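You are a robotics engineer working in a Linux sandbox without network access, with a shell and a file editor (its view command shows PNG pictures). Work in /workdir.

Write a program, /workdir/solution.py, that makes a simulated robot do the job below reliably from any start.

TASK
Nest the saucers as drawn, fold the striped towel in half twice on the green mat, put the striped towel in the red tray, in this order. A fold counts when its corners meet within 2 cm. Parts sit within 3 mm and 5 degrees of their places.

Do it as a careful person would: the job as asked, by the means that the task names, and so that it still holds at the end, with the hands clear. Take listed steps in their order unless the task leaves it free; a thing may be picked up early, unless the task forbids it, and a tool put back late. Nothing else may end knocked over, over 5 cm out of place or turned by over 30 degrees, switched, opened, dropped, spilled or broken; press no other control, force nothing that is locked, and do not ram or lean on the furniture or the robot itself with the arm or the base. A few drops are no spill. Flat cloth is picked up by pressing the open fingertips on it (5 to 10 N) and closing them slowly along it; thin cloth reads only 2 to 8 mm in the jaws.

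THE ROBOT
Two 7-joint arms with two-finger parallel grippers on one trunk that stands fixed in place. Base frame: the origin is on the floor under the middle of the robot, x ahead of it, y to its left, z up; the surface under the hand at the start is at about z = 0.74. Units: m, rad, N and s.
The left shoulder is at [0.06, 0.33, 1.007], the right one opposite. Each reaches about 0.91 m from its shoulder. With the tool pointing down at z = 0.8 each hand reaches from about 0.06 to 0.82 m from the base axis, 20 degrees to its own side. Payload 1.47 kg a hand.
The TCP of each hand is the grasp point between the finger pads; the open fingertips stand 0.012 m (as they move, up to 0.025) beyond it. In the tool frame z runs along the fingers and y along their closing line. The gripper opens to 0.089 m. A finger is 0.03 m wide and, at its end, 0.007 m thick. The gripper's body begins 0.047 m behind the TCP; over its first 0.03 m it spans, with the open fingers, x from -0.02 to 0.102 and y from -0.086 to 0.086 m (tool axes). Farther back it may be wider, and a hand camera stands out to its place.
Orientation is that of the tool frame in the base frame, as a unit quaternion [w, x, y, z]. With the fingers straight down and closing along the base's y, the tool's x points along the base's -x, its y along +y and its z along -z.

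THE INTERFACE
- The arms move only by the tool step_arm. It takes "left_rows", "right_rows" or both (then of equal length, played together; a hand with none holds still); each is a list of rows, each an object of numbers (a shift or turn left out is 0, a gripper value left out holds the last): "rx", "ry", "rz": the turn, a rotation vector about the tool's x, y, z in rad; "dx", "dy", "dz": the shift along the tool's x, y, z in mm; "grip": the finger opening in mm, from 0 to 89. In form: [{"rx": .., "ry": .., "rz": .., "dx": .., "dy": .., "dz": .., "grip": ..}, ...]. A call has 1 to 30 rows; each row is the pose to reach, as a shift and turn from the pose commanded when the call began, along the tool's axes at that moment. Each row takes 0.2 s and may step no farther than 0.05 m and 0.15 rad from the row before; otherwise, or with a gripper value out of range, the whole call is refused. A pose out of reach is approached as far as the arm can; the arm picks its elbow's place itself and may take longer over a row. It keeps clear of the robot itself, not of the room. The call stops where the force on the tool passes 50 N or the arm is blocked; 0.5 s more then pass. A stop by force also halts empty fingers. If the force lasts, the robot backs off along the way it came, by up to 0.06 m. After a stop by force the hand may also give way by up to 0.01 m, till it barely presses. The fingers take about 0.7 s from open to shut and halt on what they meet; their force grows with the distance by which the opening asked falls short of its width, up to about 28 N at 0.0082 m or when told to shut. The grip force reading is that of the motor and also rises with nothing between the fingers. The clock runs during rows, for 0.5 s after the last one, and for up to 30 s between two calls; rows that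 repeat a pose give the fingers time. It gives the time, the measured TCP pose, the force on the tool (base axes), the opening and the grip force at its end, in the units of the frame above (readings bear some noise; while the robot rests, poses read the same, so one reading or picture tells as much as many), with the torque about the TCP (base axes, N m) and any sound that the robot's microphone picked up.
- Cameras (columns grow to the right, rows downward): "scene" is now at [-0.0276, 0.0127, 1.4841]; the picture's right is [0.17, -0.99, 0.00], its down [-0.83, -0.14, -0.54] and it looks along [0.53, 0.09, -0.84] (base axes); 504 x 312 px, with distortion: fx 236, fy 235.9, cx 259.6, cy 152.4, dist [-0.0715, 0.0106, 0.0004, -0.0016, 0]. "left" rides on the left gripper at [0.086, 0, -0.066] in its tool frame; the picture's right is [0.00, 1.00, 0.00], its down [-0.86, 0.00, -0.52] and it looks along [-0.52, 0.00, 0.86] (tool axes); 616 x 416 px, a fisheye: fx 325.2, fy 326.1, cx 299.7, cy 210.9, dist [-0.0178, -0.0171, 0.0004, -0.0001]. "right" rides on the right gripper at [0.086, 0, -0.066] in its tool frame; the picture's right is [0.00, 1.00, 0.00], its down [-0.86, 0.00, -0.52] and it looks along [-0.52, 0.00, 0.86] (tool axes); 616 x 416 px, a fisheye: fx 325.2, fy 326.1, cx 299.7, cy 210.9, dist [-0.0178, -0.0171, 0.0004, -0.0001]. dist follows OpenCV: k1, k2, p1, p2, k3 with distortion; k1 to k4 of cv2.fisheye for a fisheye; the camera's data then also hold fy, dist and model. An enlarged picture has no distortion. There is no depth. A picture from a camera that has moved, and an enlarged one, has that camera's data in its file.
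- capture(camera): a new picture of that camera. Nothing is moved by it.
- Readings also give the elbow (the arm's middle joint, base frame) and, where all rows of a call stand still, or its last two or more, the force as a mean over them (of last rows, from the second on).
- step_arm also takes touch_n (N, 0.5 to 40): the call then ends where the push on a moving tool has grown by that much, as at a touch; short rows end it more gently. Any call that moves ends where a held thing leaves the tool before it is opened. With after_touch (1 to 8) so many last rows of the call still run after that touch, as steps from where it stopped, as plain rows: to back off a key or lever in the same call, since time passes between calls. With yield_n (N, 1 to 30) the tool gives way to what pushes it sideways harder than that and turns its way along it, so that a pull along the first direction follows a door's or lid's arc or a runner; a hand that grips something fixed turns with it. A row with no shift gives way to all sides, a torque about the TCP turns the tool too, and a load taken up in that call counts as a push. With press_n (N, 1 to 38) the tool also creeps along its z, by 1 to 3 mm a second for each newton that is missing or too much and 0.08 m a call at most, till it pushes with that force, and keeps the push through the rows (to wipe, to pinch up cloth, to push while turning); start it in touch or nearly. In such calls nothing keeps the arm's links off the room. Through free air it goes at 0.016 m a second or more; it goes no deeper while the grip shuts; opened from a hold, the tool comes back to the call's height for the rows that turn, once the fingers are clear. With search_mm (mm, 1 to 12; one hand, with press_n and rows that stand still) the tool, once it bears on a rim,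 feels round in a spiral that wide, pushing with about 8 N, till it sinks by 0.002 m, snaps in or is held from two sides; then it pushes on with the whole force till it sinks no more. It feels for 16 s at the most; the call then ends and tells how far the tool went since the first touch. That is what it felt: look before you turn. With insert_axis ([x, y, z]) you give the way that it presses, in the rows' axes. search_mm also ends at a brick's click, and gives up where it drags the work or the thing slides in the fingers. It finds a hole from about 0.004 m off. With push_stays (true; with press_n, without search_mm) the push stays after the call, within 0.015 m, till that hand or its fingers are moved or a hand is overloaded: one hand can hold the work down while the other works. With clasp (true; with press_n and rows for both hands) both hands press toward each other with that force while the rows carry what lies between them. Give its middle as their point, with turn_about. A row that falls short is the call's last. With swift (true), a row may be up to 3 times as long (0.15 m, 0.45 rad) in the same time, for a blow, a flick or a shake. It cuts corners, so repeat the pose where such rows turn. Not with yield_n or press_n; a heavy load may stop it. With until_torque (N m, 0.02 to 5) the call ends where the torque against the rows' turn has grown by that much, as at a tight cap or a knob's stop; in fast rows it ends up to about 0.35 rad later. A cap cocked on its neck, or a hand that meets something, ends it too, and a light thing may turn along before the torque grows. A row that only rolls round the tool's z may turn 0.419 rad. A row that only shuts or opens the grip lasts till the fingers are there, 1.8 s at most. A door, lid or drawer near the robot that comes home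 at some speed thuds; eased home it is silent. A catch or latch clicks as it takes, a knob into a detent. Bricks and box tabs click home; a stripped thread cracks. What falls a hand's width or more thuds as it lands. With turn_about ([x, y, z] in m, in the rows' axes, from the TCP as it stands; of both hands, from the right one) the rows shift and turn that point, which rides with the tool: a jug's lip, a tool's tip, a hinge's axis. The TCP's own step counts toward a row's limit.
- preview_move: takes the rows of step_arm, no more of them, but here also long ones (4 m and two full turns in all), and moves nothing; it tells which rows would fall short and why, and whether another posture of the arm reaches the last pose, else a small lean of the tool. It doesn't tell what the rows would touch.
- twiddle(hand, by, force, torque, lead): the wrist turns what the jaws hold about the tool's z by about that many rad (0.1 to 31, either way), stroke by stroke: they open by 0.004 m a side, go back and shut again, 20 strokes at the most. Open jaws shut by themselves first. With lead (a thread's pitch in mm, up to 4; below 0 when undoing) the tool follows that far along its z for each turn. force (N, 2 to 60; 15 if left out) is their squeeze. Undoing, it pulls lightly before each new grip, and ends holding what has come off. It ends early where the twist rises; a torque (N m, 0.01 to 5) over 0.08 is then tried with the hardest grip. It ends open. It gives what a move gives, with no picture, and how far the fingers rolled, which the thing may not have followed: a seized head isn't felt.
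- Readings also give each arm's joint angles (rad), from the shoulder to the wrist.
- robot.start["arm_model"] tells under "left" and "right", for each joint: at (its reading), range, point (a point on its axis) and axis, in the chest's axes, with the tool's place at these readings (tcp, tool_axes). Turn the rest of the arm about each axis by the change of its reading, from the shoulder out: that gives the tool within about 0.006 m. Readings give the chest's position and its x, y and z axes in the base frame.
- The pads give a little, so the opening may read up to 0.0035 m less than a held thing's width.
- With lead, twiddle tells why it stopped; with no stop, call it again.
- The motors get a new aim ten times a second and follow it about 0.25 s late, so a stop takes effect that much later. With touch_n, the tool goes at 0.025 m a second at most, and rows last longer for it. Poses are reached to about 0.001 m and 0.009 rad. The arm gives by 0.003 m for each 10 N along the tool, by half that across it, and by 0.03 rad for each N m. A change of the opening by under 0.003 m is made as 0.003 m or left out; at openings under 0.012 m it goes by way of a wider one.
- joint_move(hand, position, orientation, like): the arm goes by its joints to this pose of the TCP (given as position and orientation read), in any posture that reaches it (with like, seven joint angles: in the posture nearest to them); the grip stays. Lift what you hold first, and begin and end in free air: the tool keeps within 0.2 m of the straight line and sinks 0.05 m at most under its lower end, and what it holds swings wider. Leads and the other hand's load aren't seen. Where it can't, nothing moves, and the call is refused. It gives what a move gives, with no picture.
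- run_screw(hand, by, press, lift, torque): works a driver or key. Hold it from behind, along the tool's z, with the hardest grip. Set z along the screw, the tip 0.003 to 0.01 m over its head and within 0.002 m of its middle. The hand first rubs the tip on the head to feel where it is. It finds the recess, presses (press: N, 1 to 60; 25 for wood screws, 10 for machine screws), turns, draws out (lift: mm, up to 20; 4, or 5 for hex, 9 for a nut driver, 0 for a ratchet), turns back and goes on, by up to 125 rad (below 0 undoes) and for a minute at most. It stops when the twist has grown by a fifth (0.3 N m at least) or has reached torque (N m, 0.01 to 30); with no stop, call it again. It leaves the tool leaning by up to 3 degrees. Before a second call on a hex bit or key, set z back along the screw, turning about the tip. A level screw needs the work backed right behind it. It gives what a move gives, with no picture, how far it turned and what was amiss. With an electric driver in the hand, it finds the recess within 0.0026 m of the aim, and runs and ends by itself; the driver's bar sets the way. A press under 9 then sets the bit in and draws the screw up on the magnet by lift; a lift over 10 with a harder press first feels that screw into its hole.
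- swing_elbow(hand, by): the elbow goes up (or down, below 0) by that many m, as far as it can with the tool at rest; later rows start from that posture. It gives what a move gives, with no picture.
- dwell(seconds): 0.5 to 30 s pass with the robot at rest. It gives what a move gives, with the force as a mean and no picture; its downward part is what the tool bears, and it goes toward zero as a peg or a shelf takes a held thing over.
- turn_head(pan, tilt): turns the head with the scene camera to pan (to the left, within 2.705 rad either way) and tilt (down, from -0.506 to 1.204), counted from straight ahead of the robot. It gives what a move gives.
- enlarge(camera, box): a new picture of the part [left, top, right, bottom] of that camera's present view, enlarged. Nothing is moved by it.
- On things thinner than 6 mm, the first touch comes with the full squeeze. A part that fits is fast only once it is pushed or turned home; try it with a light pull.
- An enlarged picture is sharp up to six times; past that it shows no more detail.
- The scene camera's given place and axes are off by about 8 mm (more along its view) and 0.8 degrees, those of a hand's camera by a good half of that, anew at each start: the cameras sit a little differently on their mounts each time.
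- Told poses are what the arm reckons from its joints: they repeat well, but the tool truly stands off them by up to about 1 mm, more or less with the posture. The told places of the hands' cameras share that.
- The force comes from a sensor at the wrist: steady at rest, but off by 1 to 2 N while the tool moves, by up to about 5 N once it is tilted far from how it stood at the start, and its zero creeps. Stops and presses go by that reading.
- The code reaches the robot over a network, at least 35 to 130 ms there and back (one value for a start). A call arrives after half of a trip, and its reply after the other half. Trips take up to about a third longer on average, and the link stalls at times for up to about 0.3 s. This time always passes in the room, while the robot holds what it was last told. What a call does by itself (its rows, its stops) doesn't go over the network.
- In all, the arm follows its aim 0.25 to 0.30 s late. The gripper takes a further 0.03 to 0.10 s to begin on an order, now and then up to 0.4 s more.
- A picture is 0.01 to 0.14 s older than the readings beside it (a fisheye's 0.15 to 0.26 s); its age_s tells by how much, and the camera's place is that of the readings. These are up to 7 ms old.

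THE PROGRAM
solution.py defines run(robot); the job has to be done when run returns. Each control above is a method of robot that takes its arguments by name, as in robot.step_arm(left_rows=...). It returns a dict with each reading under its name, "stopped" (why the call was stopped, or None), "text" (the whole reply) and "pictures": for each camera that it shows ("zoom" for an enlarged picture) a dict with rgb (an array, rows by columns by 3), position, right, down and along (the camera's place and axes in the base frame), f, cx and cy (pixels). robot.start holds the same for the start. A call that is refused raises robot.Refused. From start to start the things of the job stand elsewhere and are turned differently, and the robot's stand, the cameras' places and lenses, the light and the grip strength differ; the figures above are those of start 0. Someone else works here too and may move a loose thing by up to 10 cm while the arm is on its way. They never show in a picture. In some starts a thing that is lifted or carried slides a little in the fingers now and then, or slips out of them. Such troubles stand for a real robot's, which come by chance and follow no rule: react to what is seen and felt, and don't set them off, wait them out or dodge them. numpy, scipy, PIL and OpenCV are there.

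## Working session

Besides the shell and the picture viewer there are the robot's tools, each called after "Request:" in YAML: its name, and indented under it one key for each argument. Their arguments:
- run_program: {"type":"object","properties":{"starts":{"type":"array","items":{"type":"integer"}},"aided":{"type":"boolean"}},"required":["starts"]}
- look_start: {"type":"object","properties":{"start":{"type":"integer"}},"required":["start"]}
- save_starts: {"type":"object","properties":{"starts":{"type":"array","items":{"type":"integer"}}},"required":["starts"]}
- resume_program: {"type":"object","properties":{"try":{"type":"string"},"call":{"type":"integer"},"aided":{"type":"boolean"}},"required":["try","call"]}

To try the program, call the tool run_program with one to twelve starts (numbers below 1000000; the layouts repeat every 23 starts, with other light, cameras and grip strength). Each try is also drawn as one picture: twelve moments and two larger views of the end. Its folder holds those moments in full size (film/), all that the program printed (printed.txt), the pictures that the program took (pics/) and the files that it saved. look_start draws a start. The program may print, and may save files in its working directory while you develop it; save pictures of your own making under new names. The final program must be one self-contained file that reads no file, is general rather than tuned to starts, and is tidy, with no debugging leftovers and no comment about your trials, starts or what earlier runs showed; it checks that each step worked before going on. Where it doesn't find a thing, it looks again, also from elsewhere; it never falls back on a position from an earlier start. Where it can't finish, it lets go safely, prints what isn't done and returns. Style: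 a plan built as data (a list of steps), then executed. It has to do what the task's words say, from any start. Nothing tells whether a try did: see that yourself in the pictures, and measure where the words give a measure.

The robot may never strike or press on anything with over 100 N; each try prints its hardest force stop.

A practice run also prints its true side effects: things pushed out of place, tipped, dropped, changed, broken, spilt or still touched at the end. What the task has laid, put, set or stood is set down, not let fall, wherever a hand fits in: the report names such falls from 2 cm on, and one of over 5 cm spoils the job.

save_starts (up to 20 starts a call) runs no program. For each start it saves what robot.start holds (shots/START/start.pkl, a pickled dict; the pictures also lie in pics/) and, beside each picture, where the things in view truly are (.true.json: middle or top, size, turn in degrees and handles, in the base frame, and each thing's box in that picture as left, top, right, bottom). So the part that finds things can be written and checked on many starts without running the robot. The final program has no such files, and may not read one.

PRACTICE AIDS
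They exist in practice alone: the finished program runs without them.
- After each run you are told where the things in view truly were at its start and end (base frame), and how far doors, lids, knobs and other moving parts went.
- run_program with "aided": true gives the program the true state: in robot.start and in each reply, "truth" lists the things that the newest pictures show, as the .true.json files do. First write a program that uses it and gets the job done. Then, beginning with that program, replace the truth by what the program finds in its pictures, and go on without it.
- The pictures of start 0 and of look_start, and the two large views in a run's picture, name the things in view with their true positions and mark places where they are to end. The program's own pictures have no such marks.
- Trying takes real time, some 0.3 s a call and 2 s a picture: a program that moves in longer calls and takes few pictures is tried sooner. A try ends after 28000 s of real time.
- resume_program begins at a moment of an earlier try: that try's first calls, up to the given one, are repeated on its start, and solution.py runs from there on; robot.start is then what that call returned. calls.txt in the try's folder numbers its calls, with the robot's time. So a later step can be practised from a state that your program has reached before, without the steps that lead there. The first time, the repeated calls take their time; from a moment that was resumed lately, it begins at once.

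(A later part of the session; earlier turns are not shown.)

```bash
cd /workdir; ls; ls src dev; cat b.sh; cat dev/m2.txt; cat dev/w1.py; cat dev/w2.py
```

```text
__pycache__
b.sh
dev
ed.py
gs.py
hz.py
hz2.py
last.sh
lg.sh
mont.py
pics
runs
sheet.py
shots
show.sh
sl.sh
solution.py
src
ss.py
st.py
start0
v.sh
v_a.png
v_b.png
dev:
cam.py
e1.py
e10.py
e11.py
e12.py
e13.py
e14.py
e15.py
e16.py
e17.py
e18.py
e19.py
e2.py
e20.py
e21.py
e22.py
e23.py
e24.py
e25.py
e26.py
e27.py
e28.py
e3.py
e30.py
e31.py
e32.py
e33.py
e34.py
e35.py
e36.py
e37.py
e38.py
e39.py
e4.py
e40.py
e41.py
e42.py
e43.py
e44.py
e45.py
e46.py
e47.py
e48.py
e5.py
e6.py
e7.py
e8.py
e9.py
h1.py
h2.py
h3.py
h4.py
lay.py
m10.txt
m16.txt
m2.txt
m24.txt
m7.txt
old_fold.py
p1.py
p2.py
p3.py
p4.py
p5.py
p6.py
p7.py
q.py
q2.py
q3.py
r0.py
rs.py
s1.py
s2.py
s3.py
sh1.py
t_bias.py
t_cand.py
tv.py
u1.py
u2.py
u3.py
w1.py
w2.py
x0.py
x1.py
z_log.py

src:
a_head.py
b_arms.py
c_view.py
d_mat.py
e_round.py
f_towel.py
g_job.py
h_nest.py
i_fold.py
j_plan.py
cd /workdir; (cat src/*.py dev/z_log.py; for f in $2; do cat dev/$f.py; done; echo "DEV=dict($1)") > solution.py; python3 -m py_compile solution.py && python3 -m pyflakes solution.py 2>/dev/null | head
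mat=[0.4737, 0.0993, 0.74],ang=0.0047,mounts={'right': [0.00034, -0.00352, -0.00654, -0.00823, -0.00176, -0.00823], 'scene': [0.00201, 0.00222, -0.02546, -0.01219, -0.0031, -0.0008], 'left': [0.0, 0.0, 0.0, 0.0, 0.0, 0.0]}
def D(k,v): return DEV.get(k,v)
def st(a,hs=HANDS): return ' '.join('%.1f'%a.gap(h) for h in hs)
def quad(job,tag,fw=Y):
    job.eyes.robot.capture(camera='scene'); t=T['striped towel']; c=np.array(t['own_corners']); d=1000*np.linalg.norm(c[:,None]-c[None],axis=2).max()
    R=np.array([fw,leftward(fw),Z])[:2]; print('P',tag,'F',mm(R@(c[3]-c[0])),'N',mm(R@(c[2]-c[1])),*(('Bn-Bf',mm(R@(c[1]-c[0])),'max %.0f'%d) if d<250 else ()))
def shot(job,centre,hx=0.12,hy=0.15):
    if D('v',0): STRIP.append(job.eyes.enlarge(at(centre,TABLE),hx,hy).rgb)
def lies_ready(towel, mat):
    return (towel.misfit(TOWEL_DEPTH+0.002, TOWEL_WIDTH) < 0.01 and towel.left[1] > np.cos(0.07) and apart(towel.centre, folding_place(mat)) < 0.025)
def folding_place(mat):
    return np.array([np.clip(0.47, mat.centre[0] - 0.045, mat.centre[0] + 0.045), np.clip(0.0, mat.centre[1] - 0.025, mat.centre[1] + 0.025), TABLE])
def lay_down(arms, line, length, drag, lean, low):
    ahead = 0.04 + drag
    carry_stages(arms, [line(0.0, length + 0.01, 0.0), line(0.04, length - 0.018, lean*D('el',0.0)), line(ahead, length - 0.018, lean*D('el',0.0)),
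                        line(ahead + 0.42 * length, 0.6 * length, lean*max(0.5,D('el',0.0))), line(ahead + 0.78 * length, low, lean)], 0.012)
def fold_across(job):
    arms = job.arms
    on_left = job.mat.centre[1] > 0.02
    ends = {"left": 1, "right": -1} if on_left else {"left": -1, "right": 1}
    towel = see_towel(job, **{hand: X * end for hand, end in ends.items()})
    ahead = -leftward(towel.left)
    holds = {1: (towel.far_left + towel.far_right) / 2 - ahead * 0.022, -1: (towel.near_left + towel.near_right) / 2 + ahead * 0.022}
    pinch(job, {hand: pose(holds[end] + Z * 0.002, facing(hand, ahead * end)) for hand, end in ends.items()}, 44, 6)
    lift_cloth(arms, HANDS); g=st(arms)
    def line(y, height, lean):
        return {hand: pose(np.array([folding_place(job.mat)[0] + end * apart(*holds.values()) / 2, y, TABLE + height]),
                           facing(hand, X * end), (0.0, -lean)) for hand, end in ends.items()}
    touchdown = -0.03 if on_left else max(-0.17, job.stack.centre[1] + 0.16)
    raised = {hand: np.r_[at(arms.pose(hand), TABLE + 0.15), arms.pose(hand)[3], 0.0, 0.0] for hand in HANDS}
    carry_stages(arms, [raised, line((towel.centre[1] + touchdown) / 2, 0.222, 0.0), line(touchdown, 0.222, 0.0)], 0.015)
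    carry_stages(arms, [line(touchdown + 0.01, 0.205, 0.0), line(touchdown + 0.21, 0.008, 0.3)], 0.012)
    arms.grip(HANDS, 25)
    arms.draw_back(HANDS, 0.07); quad(job,'fold1 '+g)
    if see_towel(job, left=Y, right=-Y).misfit(TOWEL_DEPTH, TOWEL_WIDTH / 2) > 0.03:
        raise Trouble("the first fold does not lie right")
def fold_ahead(job):
    a=job.arms; t=see_towel(job,left=Y,right=-Y)
    ahead=t.ahead; left=leftward(ahead); g=D('g',75); L=0.15-g/2000
    holds={"left":(t.far_left+t.near_left)/2-left*D('pi',0.025),"right":(t.far_right+t.near_right)/2+left*D('po',0.02)}
    def spot(h,gap=None): return {k:pose(holds[k]+Z*h,facing(k,left*SIDE[k]),gap=gap) for k in HANDS}
    pinch(job,spot(0.002),g,D('F',8)); s=st(a); lift_cloth(a,HANDS); s+=' > '+st(a)
    half=apart(*holds.values())/2; y=max(0.0,job.mat.centre[1]-0.04) if job.mat.centre[1]>-0.02 else job.mat.centre[1]+0.05
    def line(f,h,lean): return {k:pose(np.array([0.60-f,y+half*SIDE[k],TABLE+h]),facing(k,Y*SIDE[k]),(lean,0.0)) for k in HANDS}
    carry_stages(a,[spot(0.09),spot(L+0.04),line(0,L+0.04,0)],0.015)
    lay_down(a,lambda f,h,l:line(f,h+0.007*(h>0.09),l),L,D('dr2',0.07),D('lean',0.6),0.014)
    a.grip(HANDS,20); a.draw_back(HANDS,0.07); quad(job,'fold2 '+s)
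    if see_towel(job, left=X).misfit(TOWEL_DEPTH / 2, TOWEL_WIDTH / 2) > 0.05:
        raise Trouble("the second fold does not lie right")
def take_spine(job,towel):
    side=level(towel.far_left-towel.near_left); forward=leftward(side); d=D('d',0.042)
    bite(job,{"left":((towel.far_left+towel.near_left)/2-forward*d,facing("left",side))},-forward,d*1000+16,9,D('cant',0.007),0.18)
    lift_cloth(job.arms,["left"]); return forward
def square_up(job):
    arms=job.arms; towel=see_towel(job,left=X); shot(job,towel.centre); forward=take_spine(job,towel); g=st(arms,['left'])
    now=arms.pose('left'); head=at(now,TABLE); L=0.21-D('d',0.042)
    start=np.array([job.mat.centre[0]-0.04,max(job.mat.centre[1]-0.1,-0.12),TABLE])
    def line(f,h,lean): return {'left':pose(start+Y*f+Z*h,facing('left',X),(0.0,-lean))}
    carry_stages(arms,[{'left':pose(head-forward*b+Z*h,now[3])} for b,h in ((0.04,0.11),(0.13,0.165),(0.16,0.2))]+[line(0,0.2,0)],0.012); arms.settle()
    lay_down(arms,line,L,D('dr',0.09),D('l3',0.2),0.025)
    arms.grip(["left"],22); arms.draw_back(["left"],0.08); arms.park(); quad(job,'squared '+g)
def stow(job):
    arms=job.arms; towel=see_towel(job,left=X); shot(job,towel.centre); tray=see_tray(job); forward=take_spine(job,towel); g=st(arms,['left'])
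    head=at(arms.pose("left"),TABLE)
    way=[tray.point(-0.33,-0.06),tray.point(-0.25,0.04),tray.point(-0.17,0.03)]
    tp=towing_path(head,head-forward*0.13,way); n=len(tp); H=D('H',0.06)
    tp+=towing_path(tp[-1][0],tp[-1][0]-tp[-1][1]*0.13,[tray.point(-0.08,0.03),tray.point(0.06,0.005)])
    path=[pose(at(p,TABLE+(0.035 if i<n-3 else H if (p-tray.centre)[0]<-0.08 else 0.04)),facing("left",-leftward(f)),-f*0.2) for i,(p,f) in enumerate(tp)]
    carry_cloth(arms,{"left":path+[pose(at(tray.point(0.07,0.0),TABLE+0.02),path[-1][3],path[-1][4:]*2)]},0.02)
    arms.grip(["left"],22); arms.draw_back(["left"],0.08); arms.park(); quad(job,'tray '+g,X); shot(job,tray.centre,0.14,0.17)
PLAN[-3:]=[Step(f.__name__,f,(),1) for f in (fold_across,fold_ahead,square_up,stow)]
def main(job):
    try:
        for f in (fold_across,fold_ahead,square_up,stow)[D('a',0):D('b',4)]: f(job)
    except Trouble as t: print('P',t)
def square_up(job):
    arms=job.arms; towel=see_towel(job,left=X); quad(job,'before'); forward=take_spine(job,towel); g=st(arms,['left']); zoom(job,'left')
    now=arms.pose('left'); head=at(now,TABLE); L=0.21-D('d',0.042)
    start=np.array([job.mat.centre[0]-0.04,max(job.mat.centre[1]-0.1,-0.12),TABLE])
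    def line(f,h,lean,x=0.0,lx=0.0): return {'left':pose(start+Y*f+Z*h+X*x,facing('left',X),(lx,-lean))}
    carry_stages(arms,[{'left':pose(head-forward*b+Z*h,now[3])} for b,h in ((0.04,0.11),(0.13,0.165),(0.16,0.2))]+[line(0,0.22,0)],0.012); arms.settle(); quad(job,'up '+g)
    for name,st_ in (('swing',[line(0.04*s,0.22,0) for s in (1,1,-1,-1)*4]),('lean',[line(0,0.22,0.5*s) for s in (1,-1)*2]),('side',[line(0,0.22,0,0.024*s) for s in (1,-1)*6]),('tilt',[line(0,0.22,0,0,0.45*s) for s in (1,-1)*2])):
        carry_stages(arms,st_+[line(0,0.22,0)],0.049); arms.settle(); arms.settle(); quad(job,name)
    STRIP.append(job.eyes.enlarge(start+Z*0.13,0.15,0.15).rgb)
    lay_down(arms,line,L,D('dr',0.09),D('l3',0.2),0.025)
    arms.grip(["left"],22); arms.draw_back(["left"],0.08); arms.park(); quad(job,'squared '+g); shot(job,start+Y*0.2)
```

```bash
cd /workdir; cat src/i_fold.py; cat src/j_plan.py
```

```text
# ---------------------------------------------------------------------------------------------- handling cloth

def see_towel(job, **camera_sides):
    """Park the hands, facing as asked, and find the towel."""
    job.arms.park(**camera_sides)
    job.towel_view = job.table_view()
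    towel = find_towel(job.towel_view, job.mat)
    if towel is None:
        raise Trouble("the towel is not in sight")
    return towel


def press_on_towel(job, poses, gap, force):
    """Set the open fingertips down at these poses and press, unless the towel has been moved meanwhile."""
    arms = job.arms
    low = {}
    for hand, goal in poses.items():
        lean = within_reach(hand, goal)[4:]
        low[hand] = pose(goal[:3] + Z * (0.003 + 0.015 * np.linalg.norm(lean)), goal[3], lean, gap)
    arms.move({hand: shifted(goal, Z * 0.057) for hand, goal in low.items()}, grip=gap)
    arms.move({hand: shifted(goal, Z * 0.027) for hand, goal in low.items()}, 0.02)
    if stripes_have_moved(job.towel_view, job.table_view(), job.mat):
        raise Trouble("the towel has been moved")
    arms.move(low, 0.02)
    arms.press(poses, force)


def closing_gaps(gap):
    return [float(narrower) for narrower in np.arange(gap - 3.1, 11, -3.1)] + [0.0, 0.0]


def check_cloth_held(arms, hands):
    if min(arms.gap(hand) for hand in hands) < 0.8:
        raise Trouble("the towel is not in the fingers")


def pinch(job, poses, gap, force):
    """Gather a pleat of flat cloth between the fingers."""
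    press_on_towel(job, poses, gap, force)
    job.arms.step({hand: [{"grip": narrower} for narrower in closing_gaps(gap)] for hand in poses}, press_n=force)


def bite(job, holds, inward, gap, force, cant, most_lean):
    """Take an edge: one finger holds the cloth down while the other, lower by cant, ploughs in under it.

    holds gives for each hand the place of the inner finger and the yaw."""
    def jaws(place, yaw, opening):
        lean = inward[:2] * min(most_lean, cant * 1000 / (max(opening, 8) + 7))
        across = tool_axes(yaw, lean)[:, 1]
        return pose(place - across * np.sign(across @ inward) * max(opening, 6) / 2000, yaw, lean)

    first = {hand: jaws(place, yaw, gap) for hand, (place, yaw) in holds.items()}
    press_on_towel(job, {hand: np.r_[at(start, TABLE), start[3:]] for hand, start in first.items()}, gap, force)
    job.arms.step({hand: [dict(row(first[hand], jaws(place, yaw, narrower)), grip=narrower)
                          for narrower in closing_gaps(gap)] for hand, (place, yaw) in holds.items()}, press_n=force)


def shut_firmly(arms, hands):
    """Fingers may halt on cloth with hardly any squeeze; opened a little and shut again, they close fully."""
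    arms.settle()
    for _ in range(3):
        weak = [hand for hand in hands if arms.readings[hand + "_finger_force"] < 12]
        if weak:
            arms.step({hand: [{"grip": arms.gap(hand) + 3.1}, {"grip": 0.0}] for hand in weak})


def lift_cloth(arms, hands):
    shut_firmly(arms, hands)
    arms.move({hand: np.r_[at(arms.pose(hand), TABLE + 0.046), arms.pose(hand)[3:]] for hand in hands}, 0.01, grip=0)
    check_cloth_held(arms, hands)


def carry_cloth(arms, paths, stride):
    stopped = arms.follow(paths, stride)
    if stopped:
        raise Trouble(f"carrying the towel was stopped: {stopped}")
    check_cloth_held(arms, paths)


def carry_stages(arms, stages, stride):
    carry_cloth(arms, {hand: [stage[hand] for stage in stages] for hand in stages[0]}, stride)


# ---------------------------------------------------------------------------------------------- folding

def folding_place(mat):
    """Where the open towel lies wholly on the mat and best within reach of both hands."""
    return np.array([min(max(mat.centre[0] - 0.045, 0.45), mat.centre[0] + 0.04),
                     np.clip(0.0, mat.centre[1] - 0.025, mat.centre[1] + 0.025), TABLE])


def lies_ready(towel, mat):
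    """Whether the towel lies open, smooth and square at the folding place."""
    return (towel.misfit(TOWEL_DEPTH, TOWEL_WIDTH) < 0.007 and towel.left[1] > np.cos(0.07)
            and apart(towel.centre, folding_place(mat)) < 0.025)


def drag_in(job, towel):
    """Drag the towel onto the mat by the middle of its right edge."""
    arms = job.arms
    ahead = level(towel.far_right - towel.near_right)
    start = towel.far_right - ahead * TOWEL_DEPTH / 2 + leftward(ahead) * 0.03
    end = folding_place(job.mat) - Y * (TOWEL_WIDTH / 2 - 0.03)
    press_on_towel(job, {"right": pose(start + Z * 0.002, facing("right", leftward(ahead)))}, 89, 6)
    height = arms.pose("right")[2]
    for point in (start + (end - start) * [1, 0.55, 0], end):
        arms.move({"right": pose(at(point, height), facing("right", Y))}, 0.02, press_n=6)


def pull_edge(job, corners, outward, reach):
    """Press near two corners, and draw them taut to lie square, this far from the folding place."""
    arms = job.arms
    left = level(corners["left"] - corners["right"])
    inward = leftward(left) * (outward @ X)
    press_on_towel(job, {hand: pose(corners[hand] + inward * 0.025 - left * SIDE[hand] * 0.035 + Z * 0.002,
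                                    facing(hand, -left * SIDE[hand])) for hand in HANDS}, 20, 5)
    middle = folding_place(job.mat) + outward * (reach - 0.025)
    spare = max(0.0, (middle - (corners["left"] + corners["right"]) / 2) @ outward + 0.025)
    for short in (spare / 2, 0.0):
        arms.move({hand: pose(at(middle - outward * short + Y * SIDE[hand] * (TOWEL_WIDTH / 2 - 0.034),
                                 arms.pose(hand)[2]), facing(hand, -Y * SIDE[hand])) for hand in HANDS},
                  0.012, press_n=5)


def spread(job):
    """Bring the towel to the folding place, and draw it smooth by its far and its near corners."""
    towel = see_towel(job, left=-Y, right=Y)
    if towel.centre[1] - folding_place(job.mat)[1] > 0.06:
        drag_in(job, towel)
        towel = see_towel(job, left=-Y, right=Y)
    if not lies_ready(towel, job.mat):
        pull_edge(job, {"left": towel.far_left, "right": towel.far_right}, X, TOWEL_DEPTH / 2 + 0.035)
        towel = see_towel(job, left=-Y, right=Y)
        pull_edge(job, {"left": towel.near_left, "right": towel.near_right}, -X, TOWEL_DEPTH / 2)
        if not lies_ready(see_towel(job, left=-X, right=X), job.mat):
            raise Trouble("the towel does not lie smooth on the mat")


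def fold_across(job):
    """Lift the towel by its middle line till the halves hang together, and lay it down with the spine to the left."""
    arms = job.arms
    towel = see_towel(job, left=-X, right=X)
    ahead = -leftward(towel.left)
    far = (towel.far_left + towel.far_right) / 2 - ahead * 0.022
    near = (towel.near_left + towel.near_right) / 2 + ahead * 0.022
    pinch(job, {"right": pose(far + Z * 0.002, facing("right", ahead)),
                "left": pose(near + Z * 0.002, facing("left", -ahead))}, 44, 6)
    lift_cloth(arms, HANDS)
    dev_lifted(job)

    def line(y, height, lean):
        return {hand: pose(np.array([folding_place(job.mat)[0] + sign * apart(far, near) / 2, y, TABLE + height]),
                           facing(hand, X * sign), (0.0, -lean)) for hand, sign in (("right", 1), ("left", -1))}

    touchdown = max(min(-0.09, job.mat.centre[1] - 0.025), job.stack.centre[1] + 0.13)
    raised = {hand: np.r_[at(arms.pose(hand), TABLE + 0.15), arms.pose(hand)[3], 0.0, 0.0] for hand in HANDS}
    carry_stages(arms, [raised, line((towel.centre[1] + touchdown) / 2, 0.222, 0.0), line(touchdown, 0.222, 0.0)], 0.015)
    carry_stages(arms, [line(touchdown + 0.01, 0.205, 0.0), line(touchdown + 0.21, 0.008, 0.3)], 0.012)
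    arms.grip(HANDS, 25)
    arms.draw_back(HANDS, 0.07)
    if see_towel(job, left=Y, right=-Y).misfit(TOWEL_DEPTH, TOWEL_WIDTH / 2) > 0.03:
        raise Trouble("the first fold does not lie right")


def fold_ahead(job):
    """Lift both layers by their middle line, and lay them down with the new spine to the near side."""
    arms = job.arms
    towel = see_towel(job, left=Y, right=-Y)
    ahead = towel.ahead
    left = leftward(ahead)
    holds = {"left": (towel.far_left + towel.near_left) / 2 - left * 0.025,
             "right": (towel.far_right + towel.near_right) / 2 + left * 0.02}

    def line(forward, height, lean):
        return {hand: pose(holds[hand] + ahead * forward + Z * height, facing(hand, left * SIDE[hand]), ahead * lean)
                for hand in HANDS}

    pinch(job, line(0.0, 0.002, 0.0), 86, 8)
    lift_cloth(arms, HANDS)
    dev_lifted(job)
    carry_stages(arms, [line(0.0, 0.1, 0.0), line(0.04, 0.132, 0.0), line(0.09, 0.132, 0.0)], 0.015)
    carry_stages(arms, [line(0.08, 0.107, 0.0), line(-0.047, 0.012, 0.6)], 0.012)
    arms.grip(HANDS, 20)
    arms.draw_back(HANDS, 0.07)
    if see_towel(job, left=X).misfit(TOWEL_DEPTH / 2, TOWEL_WIDTH / 2) > 0.035:
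        raise Trouble("the second fold does not lie right")


def see_tray(job):
    tray = find_tray(job.eyes.enlarge(at(job.mat.point(0.2, 0.375), TRAY_RIM), 0.27, 0.25))
    if tray is None:
        raise Trouble("the red tray is not in sight")
    return tray


def towing_path(head, tail, way):
    """Points and headings of a thing that is drawn by its head along a way."""
    length, steps = apart(head, tail), []
    for goal in way:
        for head in np.linspace(head, goal, int(apart(head, goal) / 0.015) + 2)[1:]:
            steps.append((head, level(head - tail)))
            tail = head - steps[-1][1] * length
    return steps


def stow(job):
    """Draw the folded towel by its spine, like a sled, over the tray's near wall and lengthwise into the tray."""
    arms = job.arms
    towel = see_towel(job, left=X)
    tray = see_tray(job)
    side = level(towel.far_left - towel.near_left)
    forward = leftward(side)
    spine = (towel.far_left + towel.near_left) / 2
    bite(job, {"left": (spine - forward * 0.024, facing("left", side))}, -forward, 40, 9, 0.005, 0.18)
    lift_cloth(arms, ["left"])
    head = at(arms.pose("left"), TABLE)
    way = [tray.point(-0.29, -0.05), tray.point(-0.22, 0.04), tray.point(-0.1, 0.03), tray.point(0.07, 0.0)]
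    path = [pose(at(point, TABLE + 0.07), facing("left", -leftward(forward)), -forward * 0.2)
            for point, forward in towing_path(head, head - forward * 0.14, way)]
    last = pose(at(tray.point(0.10, 0.0), TABLE + 0.025), path[-1][3], path[-1][4:] * 2)
    carry_cloth(arms, {"left": path + [last]}, 0.02)
    arms.grip(["left"], 22)
    arms.draw_back(["left"], 0.08)
    arms.park()


# ---------------------------------------------------------------------------------------------- the plan

Step = namedtuple("Step", "title action arguments tries")

PLAN = [
    Step("survey the table", survey, (), 3),
    *[Step(f"nest the {name} part", nest, (name,), 5) for name in NESTING_ORDER],
    Step("spread the towel on the mat", spread, (), 3),
    Step("fold the towel once", fold_across, (), 1),
    Step("fold the towel again", fold_ahead, (), 1),
    Step("put the towel in the tray", stow, (), 1),
]


def let_go(job):
    """Set down whatever is held, open the hands and take them clear."""
    arms = job.arms
    try:
        for hand in HANDS:
            if arms.holds(hand):
                arms.move({hand: np.r_[at(arms.pose(hand), TABLE), arms.pose(hand)[3:]]}, 0.01, touch_n=4)
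                arms.grip([hand], min(arms.gap(hand) + 20, 89))
        arms.park()
    except (Trouble, arms.robot.Refused):
        arms.unwind()


def run(robot):
    job = Job(robot)
    for number, step in enumerate(PLAN):
        for _ in range(step.tries):
            try:
                step.action(job, *step.arguments)
                break
            except (Trouble, robot.Refused) as trouble:
                print(f"{step.title}: {trouble}")
                let_go(job)
        else:
            print("Not done:", "; ".join(later.title for later in PLAN[number:]))
            return
    print("Done.")
```

```bash
cd /workdir; cat src/a_head.py src/b_arms.py; cat dev/r0.py dev/z_log.py; cat lg.sh gs.py
```

```text
"""Nest the saucers, fold the striped towel twice on the green mat, and put it in the red tray.

Lengths are in metres and angles in radians; finger gaps are in millimetres, as the robot takes them.
"""
from collections import namedtuple

import cv2
import numpy as np
from scipy.optimize import least_squares
from scipy.spatial.transform import Rotation

PI = np.pi
X, Y, Z = np.eye(3)
HANDS = ("left", "right")

TABLE = 0.740
BOARD = TABLE + 0.006
MAT_SIZE = np.array([0.40, 0.48])
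TRAY_SIZE = np.array([0.21, 0.27])
TRAY_RIM = TABLE + 0.025
TOWEL_DEPTH, TOWEL_WIDTH = 0.30, 0.42


class Trouble(Exception):
    """A step did not go as it should."""


def level(vector):
    """The horizontal unit vector along a vector."""
    flat = np.array([vector[0], vector[1], 0.0])
    return flat / np.linalg.norm(flat)


def leftward(vector):
    return np.cross(Z, vector)


def heading(vector):
    return np.arctan2(vector[1], vector[0])


def along(angle):
    return np.array([np.cos(angle), np.sin(angle), 0.0])


def at(point, height):
    return np.array([point[0], point[1], height])


def apart(a, b):
    """The horizontal distance between two points."""
    return float(np.hypot(a[0] - b[0], a[1] - b[1]))


def unit(vectors):
    return vectors / np.linalg.norm(vectors, axis=-1, keepdims=True)


# ---------------------------------------------------------------------------------------------- arms

FINGER = 0.024
WRIST_TO_TIPS = 0.271
COMFORTABLE_REACH = 0.695
SHORTEST_REACH = 0.21
SHOULDERS = {"left": np.array([0.06, 0.33, 1.007]), "right": np.array([0.06, -0.33, 1.007])}
SIDE = {"left": 1, "right": -1}
PARKED_JOINTS = [-0.46, -0.3, 0.0, 2.2, 0.0, 1.2, -0.46]


def finger_length(gap):
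    """How far the fingertips stand beyond the TCP at this gap."""
    return float(np.interp(gap, [0, 6, 15, 30, 45, 60, 75, 89],
                           [0.0242, 0.0249, 0.0253, 0.0249, 0.0235, 0.0211, 0.0172, 0.0122]))


def tool_axes(yaw, lean):
    """The axes of a tool that points down, is turned by yaw, and whose fingers lean along the vector lean."""
    tilt = Rotation.from_rotvec([lean[1], -lean[0], 0.0])
    return (tilt * Rotation.from_euler("z", yaw)).as_matrix() @ np.diag([-1.0, 1.0, -1.0])


def lean_of(direction):
    """The lean that points the fingers along this direction."""
    sideways = np.hypot(direction[0], direction[1])
    return direction[:2] / max(sideways, 1e-9) * np.arctan2(sideways, -direction[2])


def facing(hand, camera_side):
    """The yaw, within the wrist's range, that puts the hand's camera on this side of the fingers."""
    yaw = heading(camera_side) - PI
    return yaw + 2 * PI * np.round((2.6 * SIDE[hand] - yaw) / (2 * PI))


def pose(point, yaw, lean=(0.0, 0.0), gap=None):
    """A hand's pose: the point between its fingertips, its yaw and its lean. Wide jaws are shorter: give their gap."""
    shortfall = 0.0 if gap is None else FINGER - finger_length(gap)
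    return np.r_[point + tool_axes(yaw, lean)[:, 2] * shortfall, yaw, lean[0], lean[1]]


def shifted(hand_pose, shift):
    return np.r_[hand_pose[:3] + shift, hand_pose[3:]]


def within_reach(hand, hand_pose):
    """The pose, with the fingers leaning outward or inward as much as the arm needs to get there."""
    lean = hand_pose[4:].copy()
    for _ in range(80):
        wrist = hand_pose[:3] - tool_axes(hand_pose[3], lean)[:, 2] * WRIST_TO_TIPS - SHOULDERS[hand]
        if np.linalg.norm(wrist) > COMFORTABLE_REACH:
            lean += 0.01 * X[:2]
        elif np.hypot(wrist[0], wrist[1]) < SHORTEST_REACH:
            lean -= 0.01 * level(hand_pose[:3] - SHOULDERS[hand])[:2]
        else:
            break
    return np.r_[hand_pose[:4], lean]


def row(start, goal):
    """The row of step_arm that leads from one pose to another."""
    first, last = tool_axes(start[3], start[4:]), tool_axes(goal[3], goal[4:])
    shift = first.T @ (goal[:3] - last[:, 2] * FINGER - start[:3] + first[:, 2] * FINGER)
    turn = Rotation.from_matrix(first.T @ last).as_rotvec()
    return dict(zip(("dx", "dy", "dz", "rx", "ry", "rz"), map(float, np.r_[shift * 1000, turn])))


def in_rows(starts, goals, stride):
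    """The way from one pose for each hand to another, in steps that are short enough for a row."""
    change = goals - starts
    turn = np.abs(change[:, 3]) + 1.2 * np.linalg.norm(change[:, 4:], axis=1)
    count = int(max(np.linalg.norm(change[:, :3], axis=1).max() / stride, turn.max() / 0.13)) + 1
    return list(np.linspace(starts, goals, count + 1)[1:])


class Arms:
    """Both arms, moved by poses in the base frame."""

    def __init__(self, robot):
        self.robot = robot
        self.readings = robot.start

    def pose(self, hand):
        w, x, y, z = self.readings[hand + "_orientation"]
        axes = Rotation.from_quat([x, y, z, w]).as_matrix()
        lean = lean_of(axes[:, 2])
        upright = np.diag([-1.0, 1.0, -1.0]) @ tool_axes(0.0, lean).T @ axes
        point = np.array(self.readings[hand + "_position"]) + axes[:, 2] * FINGER
        return np.r_[point, facing(hand, upright[:, 0]), lean]

    def axes(self, hand):
        now = self.pose(hand)
        return tool_axes(now[3], now[4:])

    def gap(self, hand):
        return self.readings[hand + "_opening"] * 1000

    def holds(self, hand):
        return self.gap(hand) > 0.8 and self.readings[hand + "_finger_force"] > 3

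    def step(self, rows, **options):
        """One call of step_arm. Returns why it stopped early, or None."""
        self.readings = self.robot.step_arm(**{hand + "_rows": rows[hand] for hand in rows}, **options)
        return self.readings["stopped"]

    def follow(self, paths, stride=0.04, grip=None, **options):
        """Lead the hands together through lists of poses, a stride a row. Returns why they stopped early, or None."""
        hands = list(paths)
        keys = np.array([[self.pose(hand)] + list(paths[hand]) for hand in hands]).swapaxes(0, 1)
        track = [keys[0]]
        for a, b in zip(keys[:-1], keys[1:]):
            for goal in in_rows(a, b, stride):
                track += in_rows(track[-1], np.array([within_reach(*pair) for pair in zip(hands, goal)]), stride)
        track = track[1:]
        while track:
            count = min(len(track), 30)
            while np.abs(track[count - 1][:, 3] - track[0][:, 3]).max() > 2.6:
                count -= 1
            part, track = track[:count], track[count:]
            rows = {hand: [row(self.pose(hand), goal[i]) for goal in part] for i, hand in enumerate(hands)}
            if grip is not None:
                rows = {hand: [dict(entry, grip=float(grip)) for entry in rows[hand]] for hand in hands}
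            stopped = self.step(rows, **options)
            if stopped:
                return stopped
            for i, hand in enumerate(hands):
                if np.linalg.norm(self.pose(hand)[:3] - part[-1][i, :3]) > 0.012 and "press_n" not in options:
                    raise Trouble(f"the {hand} hand does not get to {np.round(part[-1][i, :3], 2)}")
        return None

    def move(self, goals, stride=0.04, **options):
        return self.follow({hand: [goal] for hand, goal in goals.items()}, stride, **options)

    def grip(self, hands, gap):
        self.step({hand: [{"grip": float(gap)}] * 2 for hand in hands})

    def settle(self):
        self.readings = self.robot.dwell(seconds=0.5)

    def press(self, hands, force):
        self.step({hand: [{}] * 5 for hand in hands}, press_n=force)

    def rise(self, hands, height, stride=0.025):
        """Go straight up to a height, whatever drops from the fingers on the way."""
        for _ in range(3):
            low = [hand for hand in hands if self.pose(hand)[2] < height - 0.005]
            if not low or not self.move({hand: np.r_[at(self.pose(hand), height), self.pose(hand)[3:]]
                                         for hand in low}, stride):
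                return

    def draw_back(self, hands, distance):
        """Draw the fingers back along their own length."""
        self.move({hand: shifted(self.pose(hand), -self.axes(hand)[:, 2] * distance) for hand in hands}, 0.02)

    def parked(self, hand, camera_side=X):
        yaw = np.clip(facing(hand, camera_side) * SIDE[hand], 1.2, 5.0) * SIDE[hand]
        return pose(np.array([0.40, 0.50 * SIDE[hand], 0.98]), yaw)

    def park(self, **camera_sides):
        """Take the hands out of the scene camera's view, and turn those named toward facing as asked."""
        self.rise(HANDS, TABLE + 0.13)
        goals = {hand: self.parked(hand, camera_sides.get(hand, -along(self.pose(hand)[3]))) for hand in HANDS}
        clear = {hand: shifted(self.pose(hand), Y * SIDE[hand] * 0.14 + Z * 0.04) for hand in HANDS
                 if self.pose(hand)[1] * SIDE[hand] < 0.25}
        if len(clear) == 2:
            self.move(clear)
        goals = {hand: goal for hand, goal in goals.items() if np.abs(goal - self.pose(hand)).max() > 0.02}
        if goals:
            self.move(goals)
        for hand in HANDS:
            if abs(self.readings[hand + "_joint angles"][2]) > 0.3:
                self.take_posture(hand, self.pose(hand))

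    def take_posture(self, hand, goal):
        """Go to a parked pose by the joints, with the elbow up and the wrist not wound round."""
        x, y, z, w = Rotation.from_matrix(tool_axes(goal[3], goal[4:])).as_quat()
        like = PARKED_JOINTS[:6] + [PARKED_JOINTS[6] + abs(goal[3]) - PI]
        self.readings = self.robot.joint_move(hand=hand, position=list(goal[:3] + Z * FINGER),
                                              orientation=[w, x, y, z], like=like)

    def unwind(self):
        for hand in HANDS:
            self.take_posture(hand, self.parked(hand))


def resumed(robot):
    spy=Spy(robot); job=Job(spy); LAST['job']=job
    job.mat=Rectangle(np.array(DEV['mat']),DEV['ang'],MAT_SIZE); job.eyes.mounts={k:np.array(v) for k,v in DEV['mounts'].items()}
    _fake(job); job.arms.settle(); job.eyes.look('scene'); return job
def corners(job,tag=None):
    job.eyes.robot.capture(camera='scene'); c=np.array(T['striped towel']['own_corners'])
    if tag: print('W',tag,'FR-FL',mm(c[3]-c[0]),'NR-NL',mm(c[2]-c[1]),'FL',mm(c[0]-job.mat.centre),'NL',mm(c[1]-job.mat.centre))
    return c
def run(robot):
    try: main(resumed(robot))
    except Exception: print('CRASH',[l.strip() for l in traceback.format_exc().splitlines() if "solution.py" in l][-3:],traceback.format_exc().splitlines()[-1])
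    if STRIP: cv2.imwrite('strip.png',np.vstack([cv2.resize(i.astype(np.uint8),(300,225),interpolation=cv2.INTER_AREA) for i in STRIP])[...,::-1])
def four(job,tag):
    job.eyes.robot.capture(camera='scene'); t=T['striped towel']; c=np.array(t['own_corners'])
    print('W',tag,'FL',mm((c[0]-job.mat.centre)[:2]),'FR',mm(c[3]-c[0]),'NR',mm(c[2]-c[0]),'NL',mm(c[1]-c[0]),'max %.0f'%(1000*np.linalg.norm(c[:,None]-c[None],axis=2).max()),'top %.0f'%((t['top_z']-TABLE)*1000)); return c
def shot(job,centre,hx=0.13,hy=0.17):
    STRIP.append(job.eyes.enlarge(at(centre,TABLE),hx,hy).rgb)
def st(a,hs=HANDS): return ' '.join('%.1f/%.0f'%(a.gap(h),a.readings[h+'_finger_force']) for h in hs)
def blind(job):
    global stripes_have_moved
    stripes_have_moved=lambda *a:False; job.table_view=lambda:None
def zoom(job,h='right'):
    job.arms.settle(); p=job.eyes.robot.enlarge(camera=h,box=[170,170,430,365])['pictures']['zoom']; STRIP.append(np.asarray(p['rgb']))
def pairs(job,tag,turn=0.0):
    job.eyes.robot.capture(camera='scene'); t=T['striped towel']; c0=np.array(t['own_corners']); c=c0@Rotation.from_euler('z',turn).as_matrix(); d=np.linalg.norm(c[:,None]-c[None],axis=2).max()*1000
    print('W',tag,'F',mm(c[3]-c[0]),'N',mm(c[2]-c[1]),'NR-FR',mm(c[2]-c[3]),'max %.0f'%d if d<100 else '','top %.0f'%((t['top_z']-TABLE)*1000)); return c0
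def D(k,v): return DEV.get(k,v)

# ======== development only
import builtins, json, traceback, time as _time
np.set_printoptions(precision=1,suppress=True,linewidth=220)
_LOG=open('log.txt','w'); _TR=open('truth.jsonl','w')
def print(*a): builtins.print(*a,file=_LOG,flush=True)
T={}; LAST={}; STRIP=[]
class Spy:
    def __init__(s,r):
        s.r=r; s.start=r.start; s.Refused=r.Refused; s.n=0; s.see(r.start)
    def see(s,r):
        for t in r.get('truth',[]): T[t['name']]=t
        if 'time' in r: LAST['time']=r['time']
    def __getattr__(s,name):
        f=getattr(s.r,name)
        def g(**k):
            s.n+=1; r=f(**k); s.see(r); LAST['n']=s.n
            if r.get('truth') and name in('capture','enlarge'): builtins.print(json.dumps({'n':s.n,'truth':r['truth']}),file=_TR,flush=True)
            if name in('step_arm','joint_move'):
                std=('time','left_','right_','chest','head pan','left joints allow','right joints allow','stops so far','stopped in')
                for h in HANDS:
                    if h+'_rows' in k or k.get('hand')==h: print(f"  {s.n} t{r['time']:.1f}",h,r[h+'_position'],'F',r[h+'_ft_force'],'op',r[h+'_opening'],r[h+'_finger_force'],'j',[r[h+'_joint angles'][q] for q in (2,6)],(r['stopped'] or '')[:60])
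                for l in r['text'].split('\n'):
                    if not l.startswith(std): print('    #',s.n,l[:200])
            return r
        return g
def tname(n): return {'lid':'saucer lid','stand':'saucer stand'}.get(n,n+' mixing saucer')
def mm(v): return str(np.round(np.array(v)*1000).astype(int).tolist()).replace(' ','')
def wrap(name,after):
    f=globals()[name]
    def g(*a,**k):
        r=f(*a,**k)
        try: after(r,*a,**k)
        except Exception: print('logfail',traceback.format_exc())
        return r
    globals()[name]=g
def _fr(r,view,name,*a,**k):
    t=T.get(tname(name))
    if r is None: print('R',LAST['n'],name,'NONE'); return
    s=f"R {LAST['n']} {name} sup {r.support:.2f} tilt {np.degrees(np.arccos(r.axis[2])):.1f}"
    if t: s+=f"/{t['tilt']} err {(r.centre-r.axis*(shape_of(name).rim-t['size'][2]/2)-t['centre'])*1000}"
    print(s)
wrap('find_round',_fr)
_seat=seat
def seat(job,name,nb):
    a=job.arms; mv=a.move; pr=a.press; H=[]
    global holding; h0=holding
    def holding(*x): H.append(h0(*x)); return H[-1]
    def move(g,*x,**k):
        r=mv(g,*x,**k)
        if 'touch_n' in k: print('R touch',bool(r),(a.pose('right')-H[-1])[:3]*1000)
        return r
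    def press(*x): pr(*x); print('R pressed',(a.pose('right')-H[-1])[:3]*1000)
    a.move=move; a.press=press
    try: return _seat(job,name,nb)
    finally: a.move=mv; a.press=pr; holding=h0
def dev_released(job,name):
    s=fit_round(job.hand_view(),shape_of(name),home_of(job,name)); t=T.get(tname(name)); st=T.get('saucer stand')
    print('R released',name,'sup %.2f'%s.support,'A-home(tool)',(s.centre-home_of(job,name))@job.arms.axes('right')*1000,np.degrees(s.axis[:2]),mm(np.array(t['centre'])-st['centre']) if t else '',mm(st['centre'][:2]) if st else '')
def dev_lifted(job):
    a=job.arms; job.eyes.robot.capture(camera='scene'); t=T.get('striped towel'); s='W lifted '+' '.join('%.1f/%.0f'%(a.gap(h),a.readings[h+'_finger_force']) for h in HANDS)
    if t: m=(a.pose('left')+a.pose('right'))[:3]/2; s+=' '+''.join(mm((np.array(q)-m)[:2]) for q in t['own_corners'])
    print(s)
wrap('see_held',lambda r,job,name,v:print('R',LAST['n'],'held',r[0]*1000,np.degrees(r[1][:2])))
def _tw(r,job,**k):
    t=T.get('striped towel'); o=folding_place(job.mat); s=f"W {LAST['n']} at {mm((r.centre-o)[:2])} rot {np.degrees(heading(r.left))-90:.0f} edges "+mm([apart(r[i],r[(i+1)%4]) for i in range(4)])
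    if t:
        c=np.array(t['own_corners']); d=np.linalg.norm(c[:,None]-c[None],axis=2)*1000
        if d[0,3]>100: s+=' true '+mm([d[i,(i+1)%4]/1000 for i in range(4)])
        elif d[0,1]>100: s+=' F'+mm((c[3]-c[0])[:2])+' N'+mm((c[2]-c[1])[:2])
        else: s+=' FR'+mm(c[3]-c[0])+' NR'+mm(c[2]-c[0])+' NL'+mm(c[1]-c[0])+' max %.0f'%d.max()
    key=np.array(r[:4])
    if 'key' not in LAST or np.abs(key-LAST['key']).max()>0.004: print(s); STRIP.append(job.towel_view.rgb)
    LAST['key']=key
wrap('see_towel',_tw)
def _cal(r,views,mat):
    t=T.get('green mat'); print('C mat',mm(r[0].centre[:2]),(r[0].centre-t['top'])[:2]*1000 if t else '',{k:np.r_[v[:3]*1000,np.degrees(v[3:])] for k,v in r[1].items()})
wrap('calibrate',_cal)
def snap(job,centre=None,h=0.17):
    v=job.eyes.enlarge(job.mat.point(0,0) if centre is None else centre,h,h*1.25); STRIP.append(v.rgb)
_run=run
def _fake(job): job.stack=Sighting(at(job.mat.point(0.13,-0.307),0.834),Z,1)
def dev_plan():
    if DEV.get('only')=='towel': PLAN[1:7]=[Step('fake',_fake,(),1)]
    if DEV.get('only')=='nest': PLAN[7:]=[]
def run(robot):
    spy=Spy(robot)
    dev_plan()
    for i,st in enumerate(PLAN):
        def act(job,*a,_f=st.action,_t=st.title):
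            LAST['job']=job; print('STEP',spy.n,_t,'t=%.0f'%LAST['time']); return _f(job,*a)
        PLAN[i]=st._replace(action=act)
    try: _run(spy)
    except Exception: print('CRASH',[l.strip() for l in traceback.format_exc().splitlines() if "solution.py" in l][-3:],traceback.format_exc().splitlines()[-1])
    job=LAST['job']
    try:
        if DEV.get('only')!='towel':
            snap(job,job.mat.point(0.1,-0.3)); st=T.get('saucer stand')
            if st: print('STACK',mm((np.array(st['centre'])-job.mat.point(0.13,-0.3075))[:2]),[mm(np.array(T[tname(n)]['centre'])-st['centre'])+str(T[tname(n)]['tilt']) for n in NESTING_ORDER])
        snap(job,job.mat.point(0.2,0.375)); t=T.get('striped towel') if DEV.get('only')!='nest' else None
        if t:
            c=np.array(t['own_corners']); R=np.array([[0,-1,0],[1,0,0],[0,0,1]]); print('END max',round(1000*np.linalg.norm(c[:,None]-c[None],axis=2).max()),'FR'+mm(R@(c[3]-c[0])),'NR'+mm(R@(c[2]-c[0])),'NL'+mm(R@(c[1]-c[0])),'outline',''.join(mm(np.array(q)-job.mat.point(0.2,0.375)) for q in t['corners']))
        if DEV.get('leaflet'): job.eyes.aim_head(job.mat.point(0.45,0.2)); STRIP.append(job.eyes.enlarge(at(job.mat.point(0.42,0.14),0.87),0.14,0.22).rgb)
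        ims=[cv2.resize((255*(i/255.)**0.7).astype(np.uint8),(200,150),interpolation=cv2.INTER_AREA) for i in STRIP]
        cv2.imwrite('strip.png',np.vstack(ims)[...,::-1])
    except Exception: print('endfail',traceback.format_exc())
for d in $(ls -d runs/* | tail -${1:-1}); do echo "== $d"; grep -vE "^  [0-9]" $d/log.txt | grep -E "${2:-.}" | cut -c1-240 | tr -s ' '; done
import sys,glob,cv2,numpy as np
# gs.py N cols : strips of the last N runs, tiled in a grid
t=[]
for d in sorted(glob.glob('runs/*'))[-int(sys.argv[1]):]:
    i=cv2.imread(d+'/strip.png'); h=i.shape[1]*3//4; t+=[i[k:k+h] for k in range(0,i.shape[0],h)]
c=int(sys.argv[2]); t+=[t[0]*0]*(-len(t)%c)
cv2.imwrite('v_a.png',np.vstack([np.hstack(t[i:i+c]) for i in range(0,len(t),c)]))
```

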